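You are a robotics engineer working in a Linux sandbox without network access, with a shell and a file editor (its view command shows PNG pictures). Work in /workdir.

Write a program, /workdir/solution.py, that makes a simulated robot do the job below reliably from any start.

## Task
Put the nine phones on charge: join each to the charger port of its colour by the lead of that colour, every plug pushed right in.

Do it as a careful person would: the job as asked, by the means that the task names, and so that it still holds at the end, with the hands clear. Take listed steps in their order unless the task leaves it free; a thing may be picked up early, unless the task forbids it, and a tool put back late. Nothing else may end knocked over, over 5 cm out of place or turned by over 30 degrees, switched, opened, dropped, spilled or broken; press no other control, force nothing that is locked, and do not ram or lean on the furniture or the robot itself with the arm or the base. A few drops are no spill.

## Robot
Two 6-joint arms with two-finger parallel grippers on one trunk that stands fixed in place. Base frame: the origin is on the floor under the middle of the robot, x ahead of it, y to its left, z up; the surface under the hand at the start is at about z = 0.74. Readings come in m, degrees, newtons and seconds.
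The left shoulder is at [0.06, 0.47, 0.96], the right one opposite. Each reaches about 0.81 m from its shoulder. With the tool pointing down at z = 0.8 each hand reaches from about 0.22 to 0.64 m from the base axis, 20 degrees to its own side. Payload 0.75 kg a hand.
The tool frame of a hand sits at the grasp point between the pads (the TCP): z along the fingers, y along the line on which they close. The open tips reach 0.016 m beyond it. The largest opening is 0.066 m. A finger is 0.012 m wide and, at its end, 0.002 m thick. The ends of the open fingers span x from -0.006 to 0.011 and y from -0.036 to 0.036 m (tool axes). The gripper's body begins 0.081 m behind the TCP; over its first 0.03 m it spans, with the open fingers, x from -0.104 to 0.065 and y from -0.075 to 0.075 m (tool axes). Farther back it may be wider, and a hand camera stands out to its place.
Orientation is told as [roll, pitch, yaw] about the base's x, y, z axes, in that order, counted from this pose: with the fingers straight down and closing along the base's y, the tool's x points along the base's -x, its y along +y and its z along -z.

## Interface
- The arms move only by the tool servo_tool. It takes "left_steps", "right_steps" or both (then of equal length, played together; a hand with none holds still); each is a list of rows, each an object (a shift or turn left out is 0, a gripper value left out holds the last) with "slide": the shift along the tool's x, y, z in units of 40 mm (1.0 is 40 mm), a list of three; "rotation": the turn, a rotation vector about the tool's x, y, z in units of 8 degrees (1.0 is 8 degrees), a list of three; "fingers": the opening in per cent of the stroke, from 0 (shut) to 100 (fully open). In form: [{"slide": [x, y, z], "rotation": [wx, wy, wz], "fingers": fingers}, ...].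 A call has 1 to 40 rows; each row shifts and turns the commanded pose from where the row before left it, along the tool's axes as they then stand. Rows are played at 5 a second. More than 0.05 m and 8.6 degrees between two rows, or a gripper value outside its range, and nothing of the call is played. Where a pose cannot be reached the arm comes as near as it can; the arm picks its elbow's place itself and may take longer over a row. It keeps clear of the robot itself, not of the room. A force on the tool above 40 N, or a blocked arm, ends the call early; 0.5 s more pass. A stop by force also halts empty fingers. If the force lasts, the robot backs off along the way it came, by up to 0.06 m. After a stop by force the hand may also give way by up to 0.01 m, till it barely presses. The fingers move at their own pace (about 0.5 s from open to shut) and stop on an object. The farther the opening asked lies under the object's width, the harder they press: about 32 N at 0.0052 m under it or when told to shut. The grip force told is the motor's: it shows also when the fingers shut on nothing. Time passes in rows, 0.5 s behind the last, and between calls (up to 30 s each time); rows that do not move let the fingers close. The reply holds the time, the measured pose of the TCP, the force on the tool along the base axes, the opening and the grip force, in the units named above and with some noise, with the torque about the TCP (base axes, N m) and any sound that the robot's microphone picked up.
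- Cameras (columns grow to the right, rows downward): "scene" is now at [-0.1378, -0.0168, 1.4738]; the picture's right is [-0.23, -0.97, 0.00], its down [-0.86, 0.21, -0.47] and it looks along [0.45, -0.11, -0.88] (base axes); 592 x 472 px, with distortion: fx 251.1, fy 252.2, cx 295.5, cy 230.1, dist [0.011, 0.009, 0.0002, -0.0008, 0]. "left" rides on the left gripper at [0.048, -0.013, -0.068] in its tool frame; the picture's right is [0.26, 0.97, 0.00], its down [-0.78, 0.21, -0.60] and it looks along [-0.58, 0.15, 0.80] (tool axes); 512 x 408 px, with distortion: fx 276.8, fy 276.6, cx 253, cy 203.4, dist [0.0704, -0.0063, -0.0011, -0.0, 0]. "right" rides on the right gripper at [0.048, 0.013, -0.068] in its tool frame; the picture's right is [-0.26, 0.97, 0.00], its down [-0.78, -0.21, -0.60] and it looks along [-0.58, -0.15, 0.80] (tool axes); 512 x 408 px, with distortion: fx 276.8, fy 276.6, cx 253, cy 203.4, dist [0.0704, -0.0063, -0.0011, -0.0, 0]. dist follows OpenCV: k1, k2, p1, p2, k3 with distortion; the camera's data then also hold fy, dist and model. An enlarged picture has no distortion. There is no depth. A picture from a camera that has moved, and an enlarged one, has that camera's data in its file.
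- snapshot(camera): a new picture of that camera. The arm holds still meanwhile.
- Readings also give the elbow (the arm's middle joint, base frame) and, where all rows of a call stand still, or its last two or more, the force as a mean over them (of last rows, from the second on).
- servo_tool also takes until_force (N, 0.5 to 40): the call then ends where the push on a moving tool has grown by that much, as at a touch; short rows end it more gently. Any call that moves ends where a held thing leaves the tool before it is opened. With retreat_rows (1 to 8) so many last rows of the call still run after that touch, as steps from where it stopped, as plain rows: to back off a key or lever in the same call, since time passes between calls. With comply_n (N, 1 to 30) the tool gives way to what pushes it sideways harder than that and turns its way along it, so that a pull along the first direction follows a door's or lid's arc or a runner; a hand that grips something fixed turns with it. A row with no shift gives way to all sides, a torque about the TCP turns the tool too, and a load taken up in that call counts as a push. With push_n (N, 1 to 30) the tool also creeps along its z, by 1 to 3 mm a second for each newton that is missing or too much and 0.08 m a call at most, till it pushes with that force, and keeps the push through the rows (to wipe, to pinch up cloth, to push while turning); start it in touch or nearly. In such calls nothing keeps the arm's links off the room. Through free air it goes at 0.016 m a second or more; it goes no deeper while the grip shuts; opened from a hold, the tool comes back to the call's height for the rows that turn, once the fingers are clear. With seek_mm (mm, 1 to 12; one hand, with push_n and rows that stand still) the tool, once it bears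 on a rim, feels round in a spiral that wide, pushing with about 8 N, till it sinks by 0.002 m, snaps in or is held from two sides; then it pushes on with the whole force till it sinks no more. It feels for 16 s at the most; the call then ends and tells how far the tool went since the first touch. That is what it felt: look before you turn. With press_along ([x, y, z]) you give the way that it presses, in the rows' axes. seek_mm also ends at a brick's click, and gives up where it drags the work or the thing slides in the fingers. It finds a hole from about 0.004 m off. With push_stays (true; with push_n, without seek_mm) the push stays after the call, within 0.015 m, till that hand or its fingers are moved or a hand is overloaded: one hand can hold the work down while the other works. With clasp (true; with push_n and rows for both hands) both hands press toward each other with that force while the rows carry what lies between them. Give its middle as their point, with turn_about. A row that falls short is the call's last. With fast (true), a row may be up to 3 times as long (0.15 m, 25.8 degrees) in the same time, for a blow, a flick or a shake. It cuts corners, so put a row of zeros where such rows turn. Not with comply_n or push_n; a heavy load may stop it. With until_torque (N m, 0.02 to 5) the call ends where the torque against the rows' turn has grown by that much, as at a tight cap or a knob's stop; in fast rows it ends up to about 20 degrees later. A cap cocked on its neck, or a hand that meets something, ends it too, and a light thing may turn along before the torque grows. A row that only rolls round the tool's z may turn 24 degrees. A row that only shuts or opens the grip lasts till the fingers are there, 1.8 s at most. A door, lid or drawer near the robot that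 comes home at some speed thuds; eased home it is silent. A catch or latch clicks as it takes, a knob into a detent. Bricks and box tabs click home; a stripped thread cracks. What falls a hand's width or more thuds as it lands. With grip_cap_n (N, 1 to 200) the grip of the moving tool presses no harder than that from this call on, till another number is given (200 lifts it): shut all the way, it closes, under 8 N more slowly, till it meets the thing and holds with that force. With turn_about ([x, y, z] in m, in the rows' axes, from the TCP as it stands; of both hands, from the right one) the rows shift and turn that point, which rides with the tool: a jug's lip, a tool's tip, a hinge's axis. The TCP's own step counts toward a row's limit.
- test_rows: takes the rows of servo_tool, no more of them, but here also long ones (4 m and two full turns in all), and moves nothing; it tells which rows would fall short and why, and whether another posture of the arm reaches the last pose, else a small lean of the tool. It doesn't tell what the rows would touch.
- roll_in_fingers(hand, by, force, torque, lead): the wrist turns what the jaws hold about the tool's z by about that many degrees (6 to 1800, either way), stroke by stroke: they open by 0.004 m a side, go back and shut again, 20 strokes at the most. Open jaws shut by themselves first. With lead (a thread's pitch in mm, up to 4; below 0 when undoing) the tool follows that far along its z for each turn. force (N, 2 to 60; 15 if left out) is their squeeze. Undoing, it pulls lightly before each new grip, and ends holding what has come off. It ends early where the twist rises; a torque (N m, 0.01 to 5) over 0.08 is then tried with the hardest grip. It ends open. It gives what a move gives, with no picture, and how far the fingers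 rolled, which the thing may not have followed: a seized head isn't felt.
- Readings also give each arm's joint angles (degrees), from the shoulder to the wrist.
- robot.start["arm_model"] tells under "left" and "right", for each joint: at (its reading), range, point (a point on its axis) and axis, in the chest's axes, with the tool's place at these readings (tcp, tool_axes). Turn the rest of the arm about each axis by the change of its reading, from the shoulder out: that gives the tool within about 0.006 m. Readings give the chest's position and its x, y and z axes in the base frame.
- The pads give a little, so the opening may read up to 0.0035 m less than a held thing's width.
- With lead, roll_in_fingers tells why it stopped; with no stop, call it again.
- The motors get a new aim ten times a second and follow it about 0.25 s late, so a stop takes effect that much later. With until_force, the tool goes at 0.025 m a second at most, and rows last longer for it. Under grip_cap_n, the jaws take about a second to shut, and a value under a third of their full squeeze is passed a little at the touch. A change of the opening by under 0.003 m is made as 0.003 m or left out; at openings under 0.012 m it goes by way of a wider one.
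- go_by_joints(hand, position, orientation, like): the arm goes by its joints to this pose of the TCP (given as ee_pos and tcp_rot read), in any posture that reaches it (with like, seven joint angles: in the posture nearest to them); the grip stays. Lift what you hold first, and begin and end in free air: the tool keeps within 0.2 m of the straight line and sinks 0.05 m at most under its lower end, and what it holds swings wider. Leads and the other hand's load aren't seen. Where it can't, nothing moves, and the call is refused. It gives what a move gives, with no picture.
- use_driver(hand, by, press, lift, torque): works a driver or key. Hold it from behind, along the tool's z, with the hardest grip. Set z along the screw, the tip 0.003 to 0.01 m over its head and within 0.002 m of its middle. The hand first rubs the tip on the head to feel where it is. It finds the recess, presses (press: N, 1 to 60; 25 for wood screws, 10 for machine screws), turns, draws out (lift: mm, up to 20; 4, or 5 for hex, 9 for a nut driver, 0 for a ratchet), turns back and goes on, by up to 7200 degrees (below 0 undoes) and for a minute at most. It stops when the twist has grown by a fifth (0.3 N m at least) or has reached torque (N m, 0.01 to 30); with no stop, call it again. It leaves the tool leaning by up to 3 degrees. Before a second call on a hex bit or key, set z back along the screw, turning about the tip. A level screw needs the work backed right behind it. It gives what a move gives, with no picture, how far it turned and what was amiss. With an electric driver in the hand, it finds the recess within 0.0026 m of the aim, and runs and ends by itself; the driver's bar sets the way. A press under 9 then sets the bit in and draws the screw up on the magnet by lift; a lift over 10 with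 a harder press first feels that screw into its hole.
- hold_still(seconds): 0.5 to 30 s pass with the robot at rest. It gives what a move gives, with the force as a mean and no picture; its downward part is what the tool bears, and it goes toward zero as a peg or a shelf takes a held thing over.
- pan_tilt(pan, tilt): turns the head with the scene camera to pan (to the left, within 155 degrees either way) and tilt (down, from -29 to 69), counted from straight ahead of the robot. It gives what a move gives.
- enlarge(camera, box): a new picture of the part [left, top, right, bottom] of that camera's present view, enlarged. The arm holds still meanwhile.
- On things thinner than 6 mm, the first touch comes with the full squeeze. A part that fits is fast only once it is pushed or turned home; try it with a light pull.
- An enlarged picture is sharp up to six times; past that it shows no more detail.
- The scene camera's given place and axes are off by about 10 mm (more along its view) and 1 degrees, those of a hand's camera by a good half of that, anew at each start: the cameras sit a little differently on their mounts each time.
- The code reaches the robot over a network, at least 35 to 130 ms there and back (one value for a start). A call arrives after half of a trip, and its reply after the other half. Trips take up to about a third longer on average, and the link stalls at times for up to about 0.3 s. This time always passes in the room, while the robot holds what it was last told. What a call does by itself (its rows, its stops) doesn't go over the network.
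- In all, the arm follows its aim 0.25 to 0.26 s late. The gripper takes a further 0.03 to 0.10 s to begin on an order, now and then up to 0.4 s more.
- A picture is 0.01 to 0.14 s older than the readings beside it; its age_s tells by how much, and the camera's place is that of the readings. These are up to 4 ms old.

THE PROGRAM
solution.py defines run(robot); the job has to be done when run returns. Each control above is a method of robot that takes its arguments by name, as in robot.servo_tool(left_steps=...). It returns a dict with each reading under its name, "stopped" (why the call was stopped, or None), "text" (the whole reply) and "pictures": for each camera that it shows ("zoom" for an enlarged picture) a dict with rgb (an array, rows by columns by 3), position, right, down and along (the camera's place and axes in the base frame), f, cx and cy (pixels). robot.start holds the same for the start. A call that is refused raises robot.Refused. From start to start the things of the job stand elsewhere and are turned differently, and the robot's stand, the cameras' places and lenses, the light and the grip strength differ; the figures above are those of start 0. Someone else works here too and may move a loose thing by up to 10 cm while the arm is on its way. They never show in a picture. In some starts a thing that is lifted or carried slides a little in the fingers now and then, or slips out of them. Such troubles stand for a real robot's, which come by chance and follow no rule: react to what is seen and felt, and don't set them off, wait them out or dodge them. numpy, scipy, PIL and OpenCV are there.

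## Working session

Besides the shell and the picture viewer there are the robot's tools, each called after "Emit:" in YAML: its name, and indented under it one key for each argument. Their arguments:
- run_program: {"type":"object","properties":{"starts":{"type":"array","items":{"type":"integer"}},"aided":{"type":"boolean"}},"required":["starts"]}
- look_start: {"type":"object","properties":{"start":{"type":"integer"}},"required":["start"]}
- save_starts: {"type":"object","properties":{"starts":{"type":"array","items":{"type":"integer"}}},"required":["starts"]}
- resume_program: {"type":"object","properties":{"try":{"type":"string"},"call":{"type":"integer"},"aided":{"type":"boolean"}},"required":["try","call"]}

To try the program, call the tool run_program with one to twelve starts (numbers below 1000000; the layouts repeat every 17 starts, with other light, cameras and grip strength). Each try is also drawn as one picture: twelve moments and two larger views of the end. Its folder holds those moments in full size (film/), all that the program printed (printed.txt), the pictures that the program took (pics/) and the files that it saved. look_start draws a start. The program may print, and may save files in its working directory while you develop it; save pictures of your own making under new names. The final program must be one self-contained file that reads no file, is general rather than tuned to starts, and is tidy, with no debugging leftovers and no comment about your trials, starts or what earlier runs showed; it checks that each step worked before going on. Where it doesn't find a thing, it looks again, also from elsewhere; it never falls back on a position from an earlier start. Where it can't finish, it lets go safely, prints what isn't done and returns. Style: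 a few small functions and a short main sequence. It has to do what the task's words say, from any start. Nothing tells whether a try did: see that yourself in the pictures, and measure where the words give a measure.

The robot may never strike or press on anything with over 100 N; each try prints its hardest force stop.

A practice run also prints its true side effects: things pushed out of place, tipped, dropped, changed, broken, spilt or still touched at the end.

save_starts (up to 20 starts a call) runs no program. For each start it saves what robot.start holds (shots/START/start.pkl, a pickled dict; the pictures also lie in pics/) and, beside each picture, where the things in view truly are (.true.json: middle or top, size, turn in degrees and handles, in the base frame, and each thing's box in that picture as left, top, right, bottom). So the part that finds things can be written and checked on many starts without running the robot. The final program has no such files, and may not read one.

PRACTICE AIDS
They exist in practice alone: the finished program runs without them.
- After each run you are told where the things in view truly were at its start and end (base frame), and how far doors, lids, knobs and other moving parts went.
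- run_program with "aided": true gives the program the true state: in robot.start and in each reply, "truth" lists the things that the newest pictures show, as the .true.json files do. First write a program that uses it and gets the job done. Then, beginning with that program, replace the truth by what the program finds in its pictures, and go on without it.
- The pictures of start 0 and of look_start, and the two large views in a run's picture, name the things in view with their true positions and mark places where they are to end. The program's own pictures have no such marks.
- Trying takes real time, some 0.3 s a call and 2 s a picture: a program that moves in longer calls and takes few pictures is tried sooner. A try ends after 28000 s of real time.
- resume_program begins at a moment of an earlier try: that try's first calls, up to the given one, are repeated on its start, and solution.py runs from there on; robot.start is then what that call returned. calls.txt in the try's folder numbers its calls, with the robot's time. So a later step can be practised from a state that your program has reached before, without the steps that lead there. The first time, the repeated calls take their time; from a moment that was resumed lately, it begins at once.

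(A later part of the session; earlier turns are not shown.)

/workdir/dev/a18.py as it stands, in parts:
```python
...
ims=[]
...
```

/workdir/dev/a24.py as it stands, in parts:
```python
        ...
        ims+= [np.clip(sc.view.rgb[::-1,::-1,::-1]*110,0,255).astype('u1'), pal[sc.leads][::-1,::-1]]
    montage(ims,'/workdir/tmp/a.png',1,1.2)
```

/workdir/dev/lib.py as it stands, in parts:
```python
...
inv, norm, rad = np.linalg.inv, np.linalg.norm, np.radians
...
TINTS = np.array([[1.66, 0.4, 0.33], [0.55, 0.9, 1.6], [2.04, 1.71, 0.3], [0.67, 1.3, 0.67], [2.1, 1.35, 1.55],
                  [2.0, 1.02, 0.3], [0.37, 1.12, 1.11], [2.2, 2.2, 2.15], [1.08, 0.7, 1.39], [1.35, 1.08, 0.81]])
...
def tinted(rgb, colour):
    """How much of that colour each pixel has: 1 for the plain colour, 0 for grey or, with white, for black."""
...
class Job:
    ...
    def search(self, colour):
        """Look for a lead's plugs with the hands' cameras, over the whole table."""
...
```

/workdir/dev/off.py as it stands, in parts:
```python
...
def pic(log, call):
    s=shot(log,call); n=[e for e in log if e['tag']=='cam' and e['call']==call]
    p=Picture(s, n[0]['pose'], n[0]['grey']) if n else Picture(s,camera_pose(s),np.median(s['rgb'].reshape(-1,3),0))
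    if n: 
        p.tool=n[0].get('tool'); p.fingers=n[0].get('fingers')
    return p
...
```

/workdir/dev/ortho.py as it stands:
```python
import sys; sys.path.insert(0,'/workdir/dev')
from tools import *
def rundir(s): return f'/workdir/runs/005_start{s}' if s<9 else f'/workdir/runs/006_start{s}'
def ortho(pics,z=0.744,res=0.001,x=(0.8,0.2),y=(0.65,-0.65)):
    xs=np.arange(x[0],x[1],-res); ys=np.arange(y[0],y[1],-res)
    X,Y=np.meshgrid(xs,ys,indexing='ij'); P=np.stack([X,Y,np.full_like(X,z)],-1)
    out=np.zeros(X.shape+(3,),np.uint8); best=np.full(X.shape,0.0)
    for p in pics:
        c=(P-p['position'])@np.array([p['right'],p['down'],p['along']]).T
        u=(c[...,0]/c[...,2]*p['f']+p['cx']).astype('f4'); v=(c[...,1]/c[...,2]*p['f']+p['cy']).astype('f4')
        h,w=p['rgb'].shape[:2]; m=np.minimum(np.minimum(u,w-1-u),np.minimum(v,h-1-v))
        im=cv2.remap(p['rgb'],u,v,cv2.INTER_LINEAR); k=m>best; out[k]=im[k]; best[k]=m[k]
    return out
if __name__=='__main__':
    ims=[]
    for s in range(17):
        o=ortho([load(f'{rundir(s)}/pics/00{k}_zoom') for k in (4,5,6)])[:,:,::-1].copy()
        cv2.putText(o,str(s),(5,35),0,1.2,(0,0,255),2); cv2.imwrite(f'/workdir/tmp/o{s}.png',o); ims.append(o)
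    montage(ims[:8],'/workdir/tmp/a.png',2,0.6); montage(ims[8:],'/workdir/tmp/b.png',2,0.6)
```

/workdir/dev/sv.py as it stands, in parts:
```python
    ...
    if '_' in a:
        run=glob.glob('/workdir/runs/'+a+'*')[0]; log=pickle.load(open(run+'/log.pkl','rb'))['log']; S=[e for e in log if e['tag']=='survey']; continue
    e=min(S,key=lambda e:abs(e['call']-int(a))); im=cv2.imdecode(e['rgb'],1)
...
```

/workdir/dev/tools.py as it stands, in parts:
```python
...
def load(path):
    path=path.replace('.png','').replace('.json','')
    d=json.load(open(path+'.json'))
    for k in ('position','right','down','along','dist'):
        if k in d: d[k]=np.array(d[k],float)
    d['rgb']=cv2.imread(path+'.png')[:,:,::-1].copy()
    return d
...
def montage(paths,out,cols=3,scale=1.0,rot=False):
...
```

```bash
cd /workdir/dev; cat a23.py; python a23.py 028; grep -l "ANCHOR" ../runs/*/log.txt; cat mock.py; cat ed.py
```

```text
import re,glob,sys,numpy as np
N=["red", "blue", "yellow", "green", "pink", "orange", "teal", "white", "purple"]
for d in sorted(sum([glob.glob('/workdir/runs/%s_start*'%r) for r in sys.argv[1:]],[])):
    last=None
    for l in open(d+'/log.txt'):
        m=re.match(r"(\d+)\s+pick (\w+) (-?\d+) \[(.*?)\] \[(.*?)\]",l)
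        if m: last=(m[2],int(m[3]),[float(v) for v in m[4].split()],float(m[5].split()[2]),col); continue
        m=re.match(r"(\d+) locate (\w+) (.*)",l)
        if m:
            col=m[2]; P={k:([float(v) for v in a.split(',')],int(h)) for k,a,h in re.findall(r"'(\w+)': \(array\(\[(.*?)\]\), (-?\d+)\)",m[3])}
            if last and last[4]==col and 'small' in P:
                L=P['large'][0] if 'large' in P else [0,(4-N.index(col))*43]
                print(d[-7:],m[1].rjust(4),col.ljust(6),last[0].ljust(5),'lean',str(last[1]).rjust(3),'from',np.round(last[2][:2]),'hd',round(last[3]),'to',np.round(L),'seat' if 'large' not in P else 'lay ','small',np.round(np.subtract(P['small'][0],L)),P['small'][1], '<<<' if P['small'][0][1]-L[1]>-25 else '')
            last=None
start50   79 orange left  lean  30 from [239. 309.] hd 1 to [-62.  76.] lay  small [-13. -67.] -18 
start50  100 orange right lean  30 from [-60.  75.] hd -6 to [ -90. -497.] lay  small [-16. -60.] -18 
start50  127 teal   left  lean  30 from [  1. 433.] hd 29 to [-61.  77.] lay  small [ -0. -53.] -6 
start50  149 teal   right lean  30 from [-61.  77.] hd -3 to [ 234. -452.] lay  small [-13. -69.] -24 
start50  213 red    left  lean  30 from [-104.  303.] hd -15 to [  0 172] seat small [ -54. -117.] -42 
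start50  312 blue   right lean  10 from [  39. -289.] hd 3 to [  0 129] seat small [ -60. -129.] -48 
start50  394 yellow left  lean  10 from [-75. 421.] hd -29 to [-61. 317.] lay  small [-22. -82.] -30 
start50  456 yellow left  lean  30 from [-60. 316.] hd -6 to [-79.  44.] lay  small [ -3. -42.] 6 
start50  496 yellow right lean  30 from [-77.  40.] hd -1 to [ 0 86] seat small [ -53. -113.] -36 
start50  572 white  right lean  10 from [-48. -74.] hd 26 to [  86. -497.] lay  small [-35. -81.] -36 
start50  615 green  right lean  20 from [ 105. -345.] hd 12 to [ 0 43] seat small [ -50. -116.] -36 
start50  697 pink   right lean  10 from [ -19. -266.] hd 18 to [0 0] seat small [ -58. -120.] -42 
start50  779 orange right lean  35 from [ -86. -498.] hd -9 to [  0 -43] seat small [ -56. -107.] -36 
start50  856 teal   right lean  30 from [ 241. -454.] hd -6 to [  0 -86] seat small [ -50. -103.] -36 
start50  881 teal   right lean  30 from [ -47. -197.] hd -36 to [  0 -86] seat small [-32. -75.] -18 
start50  959 white  right lean  20 from [  90. -497.] hd -9 to [   0 -129] seat small [ -54. -117.] -42 
start50 1019 purple right lean   0 from [ -89. -351.] hd -9 to [ -91. -207.] lay  small [-23. -76.] -30 
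start50 1061 purple right lean  30 from [ -88. -213.] hd -8 to [   0 -172] seat small [ -67. -121.] -48 
start53   73 white  right lean  25 from [-84.  50.] hd 16 to [ 236. -491.] lay  small [-21. -83.] -30 
start53   98 teal   left  lean  25 from [144. 439.] hd 17 to [-51.   4.] lay  small [-46. -87.] -42 
start53  119 teal   right lean  10 from [-49.   2.] hd -12 to [  28. -495.] lay  small [-17. -70.] -24 
start53  167 red    left  lean  10 from [-101.  311.] hd -27 to [  0 172] seat small [ -66. -129.] -48 
start53  228 blue   right lean  20 from [ 149. -266.] hd 17 to [-59.   3.] lay  small [-18. -83.] -24 
start53  269 blue   left  lean  30 from [-58.   4.] hd -3 to [  0 129] seat small [ -60. -119.] -42 
start53  361 yellow left  lean  30 from [-34. 381.] hd 6 to [ 0 86] seat small [ -61. -113.] -36 
start53  449 green  right lean  20 from [ 138. -398.] hd 11 to [ 0 43] seat small [ -50. -117.] -36 
start53  549 pink   right lean  30 from [-117. -153.] hd 21 to [0 0] seat small [ -64. -131.] -54 
start53  632 orange left  lean  40 from [ 67. 328.] hd 4 to [  0 -43] seat small [-32. -78.] -18 
start53  742 teal   right lean  10 from [  29. -496.] hd -8 to [  0 -86] seat small [ -50. -110.] -36 
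start53  824 white  right lean  25 from [ 238. -493.] hd -6 to [   0 -129] seat small [ -47. -122.] -36 
start53  915 purple right lean   0 from [ -61. -345.] hd 13 to [ -89. -211.] lay  small [-48. -89.] -42 
start53  957 purple right lean  30 from [ -89. -211.] hd -11 to [   0 -172] seat small [ -44. -120.] -36 
start54   69 white  right lean  30 from [-81. -34.] hd 12 to [ 217. -478.] lay  small [-25. -83.] -30 
start54   92 teal   left  lean  30 from [ 90. 458.] hd 28 to [-59.   3.] lay  small [-41. -60.] -36 
start54  125 teal   right lean  10 from [-98. -57.] hd -34 to [ -45. -516.] lay  small [ 20. -24.] 30 <<<
start54  168 red    left  lean  30 from [-39. 182.] hd -2 to [  0 172] seat small [ -58. -125.] -42 
start54  224 blue   right lean  30 from [  37. -307.] hd -22 to [  42. -305.] lay  small [-20. -38.] -24 
start54  246 blue   right lean  25 from [  38. -306.] hd -22 to [-62.   1.] lay  small [-22. -89.] -30 
start54  285 blue   left  lean  30 from [-60.   1.] hd -2 to [  0 129] seat small [ -52. -116.] -36 
start54  402 yellow left  lean  10 from [-25. 381.] hd -13 to [ 0 86] seat small [-11.  15.] 36 <<<
start54  520 green  right lean  30 from [ 198. -403.] hd -26 to [-59. -14.] lay  small [-19. -74.] -24 
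start54  571 green  left  lean  30 from [-57. -14.] hd -4 to [ 0 43] seat small [ -56. -112.] -42 
start54  643 pink   right lean  10 from [-127. -167.] hd 34 to [-60. -47.] lay  small [-28. -79.] -30 
start54  683 pink   left  lean  30 from [-60. -47.] hd -6 to [0 0] seat small [ -43. -107.] -36 
start54  780 orange left  lean  30 from [116. 318.] hd 14 to [  0 -43] seat small [ -50. -102.] -36 
start54  860 teal   right lean  30 from [ -54. -512.] hd 17 to [  0 -86] seat small [-61. -99.] -48 
start54  885 teal   right lean  30 from [ -58. -196.] hd -40 to [  0 -86] seat small [-27. -79.] -24 
start54  963 white  right lean  30 from [ 209. -477.] hd -5 to [   0 -129] seat small [ -83. -130.] -54 
start54 1073 purple right lean  10 from [-133. -383.] hd 20 to [   0 -172] seat small [ -62. -124.] -48 
start63   79 white  left  lean  30 from [-57.  66.] hd 17 to [-62. -61.] lay  small [-25. -80.] -30 
start63   99 white  right lean  30 from [-61. -60.] hd -7 to [ 176. -450.] lay  small [-29. -76.] -30 
start63  141 red    left  lean  30 from [-47. 193.] hd 7 to [  0 172] seat small [ -52. -125.] -42 
start63  202 blue   right lean  30 from [  51. -302.] hd -11 to [-78.  -8.] lay  small [ 17. -56.] 18 
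start63  243 blue   left  lean  30 from [-74.  -6.] hd 19 to [  0 129] seat small [ -76. -125.] -54 
start63  377 yellow left  lean  10 from [-62. 445.] hd 20 to [ 0 86] seat small [ -44. -105.] -30 
start63  436 green  right lean  20 from [  67. -352.] hd 17 to [-62. -74.] lay  small [-28. -89.] -30 
start63  476 green  left  lean  30 from [-58. -75.] hd -5 to [ 0 43] seat small [ -66. -127.] -48 
start63  537 pink   right lean  30 from [-158. -207.] hd 21 to [-60. -64.] lay  small [-30. -82.] -30 
start63  597 pink   left  lean  30 from [-58. -64.] hd -7 to [0 0] seat small [ -48. -111.] -36 
start63  725 orange left  lean  20 from [ 85. 303.] hd -7 to [  0 -43] seat small [ -70. -119.] -42 
start63  953 teal   left  lean  30 from [194. 375.] hd 3 to [ -36. -126.] lay  small [ 6. 60.] 48 <<<
start63  995 teal   right lean  30 from [ -32. -127.] hd -16 to [  0 -86] seat small [ -59. -131.] -48 
start63 1057 teal   right lean  30 from [ -55. -222.] hd -45 to [ -38. -123.] lay  small [-15. -78.] -24 
start63 1094 teal   right lean  30 from [ -35. -125.] hd -13 to [ -48. -129.] lay  small [-10. -67.] -24 
start63 1135 teal   right lean  30 from [ -36. -133.] hd -15 to [  0 -86] seat small [ -50. -117.] -36 
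start63 1247 white  right lean  30 from [ 181. -451.] hd -7 to [   0 -129] seat small [ -54. -118.] -36 
start63 1328 purple right lean  25 from [-141. -360.] hd 12 to [   0 -172] seat small [ -58. -123.] -48 
"""kinematic mock of the whole job on the saved surveys"""
import sys, pickle, json, time
import lib; from lib import *
from tools import load
from ortho import rundir
np.set_printoptions(precision=2,suppress=True,linewidth=200)
VERB='-v' in sys.argv
def test(s, seed=0):
    rng=np.random.default_rng(s+100*seed); out=[]
    lib.say=lambda *a: (out.append(' '.join(map(str,a))), VERB and print(*a))
    start=pickle.load(open(f'/workdir/shots/{s}/start.pkl','rb'))
    class R: Refused=KeyError
    R.start=start
    shots=[load(f'{rundir(s)}/pics/00{k}_zoom') for k in (4,5,6)]
    c=Camera(None,'scene',shots[1]); c.balance(Picture(shots[1],camera_pose(shots[1]),c.grey),grid(np.arange(.3,.42,.004),np.arange(-.2,.2,.004),TABLE))
    S=Scene.__new__(Scene); S.tile=lambda y: Picture(shots[TILES.index(y)],camera_pose(shots[TILES.index(y)]),c.grey)
    S.station=find_station([S.tile(y) for y in TILES],(.3,-.5),(.7,.5))[1]; S.survey(set())
    P={k:S.plugs(k,[LARGE,SMALL]) for k in range(9)}
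    truth={t['name']:t for t in json.load(open(f'/workdir/shots/{s}/pics/000_scene.true.json'))['things']}
    d=np.median([np.array(truth[NAMES[k]+' large plug']['centre'])-apply(S.station@P[k][LARGE],LARGE.middle) for k in range(9) if NAMES[k]+' large plug' in truth and LARGE in P[k]],0)
    station=frame(S.station[:3,3]+d*[1,1,0])
    S.survey=lambda *a: None; S.shows_right_of=lambda *a: True; R.hold_still=lambda **k: None; S.plugs=lambda k,kinds: {a:b for a,b in P[k].items() if a in kinds}
    st=dict(t=0,room=1,relays=0,ins=[])
    def play(self,path,opening=None):
        st['t']+=.2*len(self.rows(path))+.65
        for q in path:
            T=self.chain.forward(q-self.lead(0))[0]
            r=min(clearance(apply(inv(self.station)@T,GRIPPER[np.abs(GRIPPER[:,1])>.02]),STATION),clearance(apply(T,GRIPPER),FOOT)) if self.station is not None else 1
            if r<st['room']: st['room']=r; st['where']=out[-1:] 
        self.aim=path[-1]; self.q=self.goal
        if opening is not None: self.width=opening if opening else st['kind'].width-.0012
    if not hasattr(Arm,'read0'): Arm.read0=Arm.read
    Arm.read=lambda self,r: r and self.read0(r)
    Hand.play=play; Hand.learn=lambda *a:None; Hand.anchor=lambda *a:None
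    Hand.fingers=lambda self,o:(play(self,[self.aim]*5,o))
    Hand.look=lambda *a:None
    def spot(self,colour,kind,guess): st['kind']=kind; st['colour']=colour; return self.station@P[colour][kind]
    Hand.spot=spot; lib.fit_plug=lambda pic,c,k,pose,*a,**kw:(pose,1); Hand.measure=lambda s,c,k,p,sp:(p,1)
    Hand.sight_port=lambda self,c,port,*a: port
    def paint(k,x,y):
        S.leads[S.leads==k]=-1; m=np.zeros(S.leads.shape,np.uint8)
        pts=S.view.index([[x+.005,y,0],[x-.135,y,0],[x-.135,y-.04,0],[x-.02,y-.075,0]])[:,::-1].astype(np.int32)
        cv2.polylines(m,[pts],False,1,4); S.leads[m>0]=k
    def set_down(self,place,old=SETDOWN):
        kind,k=self.kind,st['colour']; old(self,place); st['relays']+=1
        x,y=place[:2,3]
        if (k,LARGE) in J.seats: P[k][SMALL]=place; return
        y+=SPAN*(kind is SMALL); P[k]={LARGE:lying(LARGE,x,y),SMALL:lying(SMALL,x-.025,y-.07)@frame(turn=-.5*Z)}; paint(k,x,y)
    Hand.set_down=set_down
    def press(self,port,aim):
        for f in FORCES[:5]: self.push(self.pose_for(port,8*X),X,f)
        k=st['colour']; y=port_place(k,LARGE)[1,3]
        lean=np.degrees(np.arctan2(self.pose[0,2],-self.pose[2,2])); st['ins'].append('%s%d/%d'%(self.side[0],round(lean),self.aside(k)))
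        if self.kind is LARGE: P[k][SMALL]=lying(SMALL,-.065,y-.08-self.aside(k)*MM*.9)@frame(turn=-.75*Z)
        S.leads[S.leads==k]=-1
        return True
    Hand.press=press
    J=Job.__new__(Job); J.left,J.right=J.hands=[Hand(R,x) for x in ('left','right')]
    J.seats,J.known,J.snags,J.scene,J.patience={},{},Counter(),S,40
    for h in J.hands: h.station=station.copy(); h.chain.offsets=rad(rng.normal(size=6)*[.4,.4,.4,3,1.5,2.5]); h.park()
    t0=time.time()
    J.attempt(J.sort_leads)
    for k in range(9): J.attempt(J.join,k)
    print(s,station[:2,3],'seated',len(J.seats),'relays',st['relays'],'t %d cpu %d room %.0f'%(st['t'],time.time()-t0,st['room']*1e3),' '.join(st['ins']))
    print('    ',' | '.join(o[6:] for o in out if o.startswith('relay')), [o for o in out if 'TROUB' in o][:3], '')
SETDOWN=Hand.set_down
for s in [int(a) for a in sys.argv[1:] if a[0]!='-'] or range(17): test(s)
def sub(path, old, new, count=1):
    path='/workdir/src/'+path
    s=open(path).read(); assert old in s, (path, old); open(path,'w').write(s.replace(old,new,count))
def cut(path, a, b, new):
    path='/workdir/src/'+path
    s=open(path).read(); i=s.index(a); j=s.index(b,i) if b else len(s); open(path,'w').write(s[:i]+new+s[j:])
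```

```bash
cd /workdir/dev; cat > a28.py <<'EOF'
import sys,re,glob,numpy as np
np.set_printoptions(precision=1,suppress=True,linewidth=200)
vec=lambda s:np.array(s.split(),float)
rows=[]
for d in sorted(sum([glob.glob('/workdir/runs/%s_start*'%r) for r in sys.argv[1:]],[])):
    fits=[];grip=None
    for l in open(d+'/log.txt'):
        if 'JOIN' in l: col=l.split()[3]
        m=re.search(r'^(\d+)\s+fit ([\d.]+) \[(.*?)\]',l)
        if m: fits.append((int(m[1]),float(m[2]),vec(m[3])))
        m=re.search(r'pick (left|right) (-?\d+) \[(.*?)\]',l)
        if m: side=m[1][0]+m[2]; z=vec(m[3])[2]
        m=re.search(r'at grip \[(.*?)\]',l)
        if m: grip=vec(m[1])[:3]; f=fits[-2:]
        m=re.search(r'^(\d+)\s+held ([\d.]+) \[(.*?)\] ([\d.]+)',l)
        if m and grip is not None:
            kind='L' if float(m[4])>.013 else 's'
            rows.append((kind,col,'%s %s %-6s %s calls %d %d %s share %.2f %.2f %s z %.1f second %s grip %s held %s'%(d[-2:],kind,col,side,f[0][0],f[1][0],m[1],f[0][1],f[1][1],m[2],z+21-(4 if kind=='L' else 3.3),f[1][2][:3],grip,vec(m[3])[[0,2,4]]))); grip=None
for r in sorted(rows): print(r[2])
EOF
python a28.py 028
```

```text
50 L blue   r10 calls 275 277 287 share 0.96 0.93 0.94 z -3.8 second [-0.4  0.1 -0.1] grip [-0.7  0.9  0.3] held [ 0.2  0.9 -0.8]
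53 L blue   l30 calls 231 233 245 share 1.00 1.00 1.0 z -1.0 second [-0.3  0.3  0.3] grip [-0.9  2.9  2. ] held [ 0.5  1.  -2.7]
54 L blue   l30 calls 249 251 261 share 1.00 1.00 0.99 z -3.8 second [-0.2  0.2  0.9] grip [ 0.  -0.7 -0. ] held [ 0.2  0.6 -0.2]
63 L blue   l30 calls 205 207 219 share 1.00 1.00 1.0 z -3.1 second [0.2 1.2 0.7] grip [-0.8  0.1  1.3] held [ 0.1 -0.1  0.2]
50 L green  r20 calls 578 580 590 share 0.84 0.91 0.93 z -1.0 second [-1.1 -0.   0.1] grip [0.3 0.2 0.1] held [ 0.3  0.9 -0.5]
53 L green  r20 calls 404 406 416 share 1.00 0.99 0.98 z -5.0 second [-0.   0.   0.3] grip [-0.8  0.1  0.1] held [0.4 0.5 0.2]
54 L green  l30 calls 523 525 537 share 0.99 0.99 0.98 z -3.6 second [ 0.2 -0.2  0.7] grip [-1.5  0.5  1.2] held [-0.2 -0.7 -4.6]
63 L green  l30 calls 439 441 451 share 1.00 1.00 0.96 z -4.3 second [0.3 1.  1. ] grip [-0.  -0.6  0.5] held [ 0.6  0.3 -1.7]
50 L orange r35 calls 740 742 754 share 1.00 0.99 0.96 z 0.2 second [-2.4 -1.5 -0.8] grip [ 0.  -0.4  0.5] held [ 0.9  0.1 -0.6]
53 L orange l40 calls 593 595 607 share 1.00 1.00 1.0 z -2.0 second [-0.1  0.1 -0.1] grip [0.4 1.9 1. ] held [ 0.2 -0.7 -0.2]
54 L orange l30 calls 726 728 739 share 1.00 0.98 1.0 z -1.5 second [-0.  -0.   0.7] grip [-0.9  0.9 -0.1] held [-0.2  0.9  0.1]
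63 L orange l20 calls 652 654 673 share 1.00 1.00 1.0 z -2.6 second [-0.9  1.   0.8] grip [0.6 1.3 0. ] held [ 0.3  0.3 -0.2]
50 L pink   r10 calls 658 660 672 share 1.00 0.99 0.98 z -0.3 second [-0.5  0.  -0.2] grip [-0.4 -0.6  0.3] held [ 0.4  0.5 -6.9]
53 L pink   r30 calls 512 514 524 share 0.99 0.96 0.99 z 0.1 second [-0.8 -0.4  0.3] grip [1.4 0.5 0.4] held [ 0.6  0.6 -0.5]
54 L pink   l30 calls 646 648 658 share 1.00 1.00 0.99 z -3.3 second [ 0.6 -0.4  0.4] grip [-0.   0.8  0.2] held [ 0.9  0.8 -1.3]
63 L pink   l30 calls 540 542 554 share 1.00 1.00 1.0 z -3.1 second [0.8 0.8 0.3] grip [ 1.6  0.4 -0.7] held [ 0.5 -0.2 -1.1]
50 L purple r30 calls 1022 1024 1036 share 0.85 0.90 0.87 z -2.3 second [-2.9  0.3  1.8] grip [ 0.9 -1.9 -0.1] held [ 0.8  0.  -5.2]
53 L purple r30 calls 918 920 932 share 0.91 0.81 0.95 z -1.7 second [-0.6  0.3  0.4] grip [-1.2  1.3 -0.1] held [-0.6  1.7  0.7]
54 L purple r10 calls 1034 1036 1048 share 1.00 0.93 0.97 z -3.5 second [ 0.7 -1.1  1.2] grip [ 1.4 -0.1 -0.7] held [-0.5  1.3  0.5]
63 L purple r25 calls 1289 1291 1302 share 0.94 0.90 0.92 z -1.6 second [-1.4  0.4  1.5] grip [-0.7  0.2 -0.1] held [-0.   0.3  0.1]
50 L red    l30 calls 158 160 172 share 1.00 0.98 1.0 z 0.1 second [ 0.1  0.1 -0.3] grip [-1.5  0.9 -0.6] held [ 0.6 -0.5  0.5]
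53 L red    l10 calls 128 130 142 share 1.00 0.99 1.0 z -2.4 second [-0.4 -0.2  0.2] grip [-1.8  1.1  0. ] held [0.3 0.5 0.3]
54 L red    l30 calls 131 133 145 share 1.00 1.00 0.97 z -0.8 second [0.5 0.1 0.2] grip [-2.1 -0.1  0.1] held [0.4 1.4 0.2]
63 L red    l30 calls 105 107 117 share 1.00 1.00 1.0 z -1.0 second [0.3 0.6 0.3] grip [ 0.8 -0.9  0.8] held [-0.3  0.6 -0.1]
50 L teal   r30 calls 822 824 834 share 1.00 0.99 0.94 z -3.9 second [-1.  -0.7 -0.2] grip [0.7 0.3 0.1] held [ 0.5 -0.4 -2. ]
53 L teal   r10 calls 678 680 692 share 0.98 0.99 0.93 z -5.3 second [-0.8  0.1  0.9] grip [1.2 0.  0.9] held [0.5 0.2 0.5]
54 L teal   r30 calls 823 825 837 share 1.00 0.79 0.88 z -2.6 second [-0.3 -1.1  0.5] grip [ 0.8  1.5 -0.4] held [ 0.3  1.7 -2.7]
63 L teal   l30 calls 779 781 801 share 1.00 0.99 1.0 z -3.2 second [-0.8  0.6  0.8] grip [1.4 2.8 0.3] held [ 0.  -0.  -0.4]
63 L teal   r30 calls 1000 1020 1038 share 0.71 0.80 0.73 z -3.6 second [-0.7 -0.1 -0. ] grip [ 0.7 -1.1  1.9] held [ 0.3 -1.5  4.7]
63 L teal   r30 calls 1060 1062 1075 share 0.90 0.48 0.85 z -3.4 second [-1.4  0.5  0.8] grip [-1.7  1.6 -1.2] held [-0.4  1.4 -8.9]
63 L teal   r30 calls 1097 1099 1109 share 0.82 0.70 0.78 z -4.4 second [-3.3  0.3  2.1] grip [-0.7 -0.8  0.1] held [-0.6  1.2 -2.4]
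63 L teal   r30 calls 956 958 970 share 0.86 0.93 0.94 z -3.9 second [-2.1  0.4  1.2] grip [-1.9 -0.5 -0.3] held [0.7 0.1 0.1]
50 L white  r20 calls 924 926 936 share 1.00 0.98 0.78 z -2.2 second [-0.6 -0.3 -0.6] grip [-0.9  0.   1. ] held [ 0.3 -0.4 -0.5]
53 L white  r25 calls 785 787 799 share 0.99 0.98 0.56 z -4.1 second [ 0.8  0.  -0.7] grip [-1.6 -0.2 -0.4] held [ 1.   0.1 -1.2]
54 L white  r30 calls 927 929 939 share 0.98 0.97 0.62 z -3.2 second [ 2.  -0.2 -0.2] grip [0.3 0.8 0.4] held [-0.3  0.7 -1.7]
63 L white  r30 calls 1211 1213 1223 share 0.99 0.97 0.53 z 1.2 second [ 0.5 -0.1  0.2] grip [ 0.8 -1.1  0.6] held [ 0.8  1.  -2. ]
50 L yellow l30 calls 397 399 409 share 1.00 1.00 1.0 z -1.1 second [ 0.2  0.4 -0.2] grip [-0.8  0.3 -0.1] held [ 0.9  0.1 -1.1]
50 L yellow r30 calls 459 461 471 share 0.97 1.00 0.97 z -0.8 second [-1.2  0.2  0.5] grip [-0.4 -0.5  0.9] held [ 0.4  0.6 -0.8]
53 L yellow l30 calls 322 324 336 share 1.00 1.00 1.0 z -1.6 second [-0.4 -0.3  0.2] grip [ 2.7  1.6 -0.3] held [ 0.8 -0.8 -0.3]
54 L yellow l10 calls 337 339 357 share 1.00 1.00 1.0 z -2.1 second [ 0.1 -0.2  0.7] grip [ 0.5 -0.4  0.4] held [1.1 0.4 0.2]
54 L yellow l10 calls 398 408 424 share 0.87 0.86 0.99 z -2.1 second [-0.3  0.2 -0.8] grip [ 0.4 -0.4  0.4] held [0.5 0.9 0.6]
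63 L yellow l10 calls 309 311 325 share 1.00 1.00 1.0 z -2.6 second [0.1 1.3 0.4] grip [ 0.2 -0.1 -0.4] held [-0.3  1.4  0.1]
50 s blue   r30 calls 315 317 324 share 0.97 0.97 0.95 z 0.7 second [-0.4  0.1 -0.1] grip [ 0.2  1.3 -0.2] held [ 0.8  1.2 -0.3]
53 s blue   l25 calls 272 274 281 share 1.00 1.00 0.98 z -0.9 second [-0.3 -0.4  0.7] grip [-0.1 -0.5 -0.5] held [-0.9  0.1  0.6]
54 s blue   l25 calls 288 290 297 share 1.00 1.00 0.89 z -3.5 second [-0.4 -0.2  0.8] grip [-1.1  0.3 -0.5] held [1.1 3.5 0.9]
63 s blue   l20 calls 246 248 255 share 0.96 1.00 0.94 z -3.4 second [0.1 0.5 0.2] grip [0.4 0.4 0.7] held [ 1.1  1.4 -2.4]
50 s green  r30 calls 618 620 627 share 0.93 0.95 0.89 z -0.9 second [-2.1 -0.3  1.3] grip [ 0.4 -0.1  0. ] held [ 0.9 -0.1  0.5]
53 s green  l30 calls 452 454 461 share 1.00 0.99 0.91 z -1.0 second [-0.7 -0.2  0.3] grip [-0.8 -0.3  1.1] held [0.2 0.7 0.4]
54 s green  l30 calls 574 576 585 share 0.98 1.00 0.87 z -4.1 second [-0.1 -0.1  1.3] grip [-1.6 -1.2 -0.3] held [1.8 0.7 0.9]
63 s green  l25 calls 479 481 489 share 1.00 1.00 0.98 z -3.4 second [-0.4  0.6  0.8] grip [0.3 1.4 0.3] held [1.5 0.3 0.3]
50 s orange r30 calls 782 784 791 share 0.93 0.96 0.94 z -0.9 second [-2.3  0.   1. ] grip [-0.8 -1.1 -0. ] held [1.1 1.5 0.3]
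53 s orange r30 calls 635 637 647 share 1.00 0.94 0.92 z -1.4 second [-0.5  0.1  0.2] grip [-1.9  1.9 -1.1] held [0.3 1.6 0.5]
54 s orange r35 calls 783 785 792 share 0.80 0.86 0.84 z -1.1 second [-1.1  0.4  1.5] grip [-0.5 -0.5 -0.9] held [-0.2  1.7  1.2]
63 s orange l30 calls 728 730 739 share 0.99 1.00 0.85 z -4.1 second [-0.4  1.   1.2] grip [-0.3  2.2  0.4] held [0.6 0.5 0.7]
50 s pink   r30 calls 700 702 709 share 1.00 1.00 0.96 z 1.2 second [-0.7 -0.4 -0.1] grip [-0.3  0.9  0.6] held [ 0.8  1.  -0.2]
53 s pink   r30 calls 552 554 562 share 0.99 1.00 0.9 z 0.2 second [ 0.4  0.1 -0.9] grip [-0.4  0.4  0.6] held [ 1.2  0.5 -0.8]
54 s pink   l30 calls 686 688 695 share 0.99 1.00 0.96 z -2.4 second [ 0.8 -0.  -0.3] grip [-0.4  1.1 -0.4] held [ 1.1  2.  -3.9]
63 s pink   l30 calls 600 602 611 share 1.00 1.00 0.77 z -2.6 second [0.4 0.7 0.2] grip [1.4 1.5 0.7] held [ 2.2 -0.1 -0.6]
50 s purple r30 calls 1064 1066 1076 share 0.74 0.71 0.87 z -3.5 second [-0.5 -0.3  1.3] grip [-0.1  1.1 -2.6] held [-2.4  2.3  3.8]
53 s purple r30 calls 960 962 969 share 0.98 0.83 0.93 z -1.7 second [-1.4  0.1  0.8] grip [ 0.6 -0.3  0.2] held [1.5 0.1 0. ]
54 s purple r30 calls 1076 1078 1087 share 0.94 0.96 0.98 z -1.2 second [-0.2  0.4  0.7] grip [0.  1.5 0.1] held [ 1.   0.2 -3. ]
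63 s purple r30 calls 1331 1333 1342 share 0.87 0.93 1.0 z -0.2 second [-0.9 -0.   0.2] grip [-0.9  0.6 -1.1] held [ 1.8  1.7 -0.3]
50 s red    l30 calls 216 218 225 share 1.00 1.00 0.97 z -1.2 second [-0.1  0.7  0.1] grip [-0.8  0.6  0.4] held [-1.  -0.5  0.4]
53 s red    l25 calls 170 172 180 share 0.99 1.00 0.87 z -0.6 second [-0.8  0.1  0.4] grip [0.9 0.9 0.7] held [ 0.4 -0.2 -1.1]
54 s red    l25 calls 171 173 180 share 1.00 1.00 0.98 z -2.4 second [-0.  -0.6  0.9] grip [ 1.  -0.1 -0.6] held [0.6 2.3 0.2]
63 s red    l20 calls 144 146 153 share 1.00 1.00 0.98 z -2.4 second [-0.5  0.6  0.7] grip [-0.2 -0.3  0.3] held [0.4 0.8 0.6]
50 s teal   r30 calls 859 861 871 share 0.83 0.72 0.8 z -2.5 second [ 0.2 -0.4  0.6] grip [-2.6 -1.  -1. ] held [-1.9  1.8  3.5]
50 s teal   r30 calls 884 886 894 share 0.95 0.98 0.84 z -0.7 second [-0.4  0.   0. ] grip [-0.3  0.3  0.2] held [ 1.1  0.3 -1.8]
53 s teal   r30 calls 745 747 754 share 0.98 0.94 1.0 z -1.7 second [-1.1 -0.1  1.2] grip [-0.5 -0.2  0.7] held [ 1.3 -0.4  0.2]
54 s teal   r30 calls 863 865 875 share 0.63 0.48 0.87 z -11.6 second [-6.6  3.   7.4] grip [-3.9 -0.8 -1. ] held [-2.2  3.3  5.9]
54 s teal   r30 calls 888 890 897 share 0.71 0.65 0.93 z -7.8 second [-3.2  1.1  3.6] grip [-0.5  0.9 -0.3] held [-2.2  1.8  2.7]
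63 s teal   r30 calls 1138 1140 1148 share 0.91 0.94 0.81 z -1.9 second [-2.2 -0.   1.4] grip [-0.4  0.1 -0.4] held [1.4 0.7 0.2]
63 s teal   r30 calls 998 1000 1010 share 0.82 0.71 0.95 z -2.9 second [ 0.9 -0.6  0.3] grip [-3.4  0.2 -1.1] held [-1.9  2.7  3.6]
50 s white  r30 calls 962 964 972 share 0.96 0.93 0.53 z 0.9 second [-0.6  0.3 -0.8] grip [0.6 0.5 0.5] held [ 1.9 -0.6 -3.5]
53 s white  r30 calls 827 829 836 share 0.97 0.97 0.59 z 0.3 second [-0.1 -0.4 -0.3] grip [ 0.6 -1.  -0.6] held [ 1.2  1.  -1.4]
54 s white  r30 calls 966 968 975 share 0.95 0.96 0.58 z -0.2 second [ 0.5 -0.   0.2] grip [-0.2  1.   0.6] held [ 0.7  2.8 -0.3]
63 s white  r30 calls 1250 1252 1259 share 0.96 0.96 0.58 z 0.1 second [-0.5  0.   0.1] grip [ 0.7 -0.3 -0.2] held [ 2.1  0.1 -2. ]
50 s yellow r30 calls 499 501 508 share 0.99 0.99 1.0 z -0.3 second [-1.5 -0.5  0.5] grip [-0.8 -0.2  0.6] held [0.7 0.5 0.5]
53 s yellow l30 calls 364 366 373 share 1.00 0.99 1.0 z -0.5 second [-0.2 -0.4  0.5] grip [-1.2 -0.3  0.7] held [ 0.8  1.  -0.1]
54 s yellow l30 calls 451 453 460 share 0.99 0.99 1.0 z -3.2 second [-0.1 -0.1  0.7] grip [-0.8 -0.7 -0.3] held [1.  1.7 0.5]
63 s yellow l25 calls 380 382 390 share 0.99 1.00 0.98 z -3.7 second [-0.4  0.3  0.8] grip [1.  0.  0.3] held [0.8 0.8 0.2]
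```

```bash
cd /workdir/dev; cat > show2.py <<'EOF'
"""show2.py RUN_startN calls RUN_startM calls ... : montage of logged pictures with the last fits drawn"""
import sys, pickle, cv2, numpy as np, glob
from tools import montage
opts=dict(a.split('=') for a in sys.argv[1:] if '=' in a); ims=[]
for a in sys.argv[1:]:
    if '=' in a: continue
    if '_' in a:
        run=glob.glob('/workdir/runs/'+a+'*')[0]; log=pickle.load(open(run+'/log.pkl','rb'))['log']; pics={e['call']:e for e in log if e['tag']=='pic'}; continue
    for c in [c for c in pics if int(a.split('-')[0])<=c<=int(a.split('-')[1])] if '-' in a else [max(c for c in pics if c<=int(a))]:
        e=pics[c]; im=cv2.imdecode(e['pic']['rgb'],1); im=np.clip(im*float(opts.get('gain',1.3)),0,255).astype('u1')
        F=[f for f in log if f['tag']=='fit' and f['pic']==c]
        for f in ([max(F,key=lambda f:f['share'])] if F and opts.get('all')!='1' else F) if opts.get('fits','1')=='1' else []:
            for u,v in zip(f['px'],f['found']):
                cv2.circle(im,tuple((u*16).astype(int)),20,(0,255,0) if np.linalg.norm(u-v)<1.5 else (255,0,255),-1,cv2.LINE_AA,4)
        if e['cam']!='scene': im=im[::-1,::-1].copy()
        cv2.putText(im,run.split('start')[1]+':'+str(c),(3,22),0,.8,(0,255,255),2); ims.append(im)
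montage(ims,'/workdir/tmp/a.png',int(opts.get('cols',4)),float(opts.get('scale',.75)))
EOF
python show2.py 028_start54 863 865 875 975 028_start63 998 1000 1010 1223 028_start50 1064 1066 1076 972 scale=0.8
```

```text
(no output)
```

View /workdir/tmp/a.png

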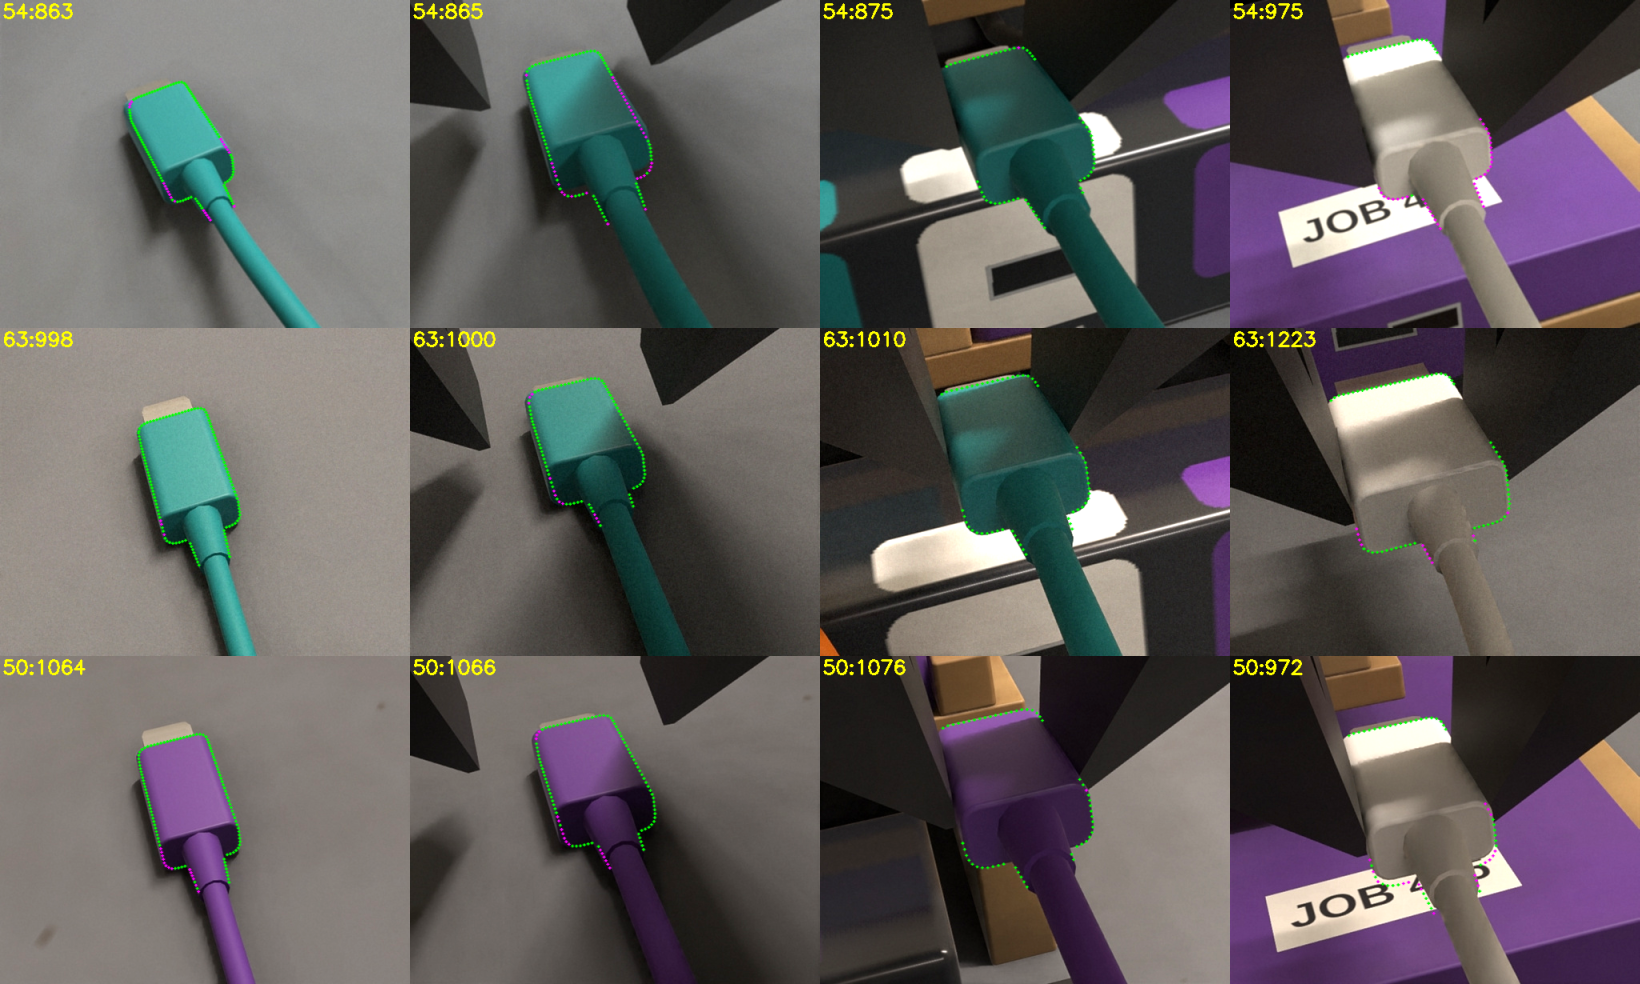

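```bash
cd /workdir/dev; cat > a29.py <<'EOF'
from off import *
from tools import montage
ims=[]
for run,c,col in (('028_start54',863,6),('028_start54',865,6),('028_start50',1066,8),('028_start63',1000,6)):
    log,_=load(run); p=pic(log,c)
    t=tinted(p.rgb,col); r=t/(p.rgb.mean(2)/TINTS[col].mean()+0.1)
    row=[np.clip(np.maximum(p.rgb[...,::-1],0)**.6*170,0,255)]+[np.dstack([np.clip(x*170+30,0,255)]*3) for x in (t,r)]
    ims+=[cv2.resize(x[::-1,::-1][40:300,110:370].astype('u1'),None,fx=1.6,fy=1.6) for x in row]
montage(ims,'/workdir/tmp/a.png',3,1)
EOF
python a29.py
```

```text
(no output)
```

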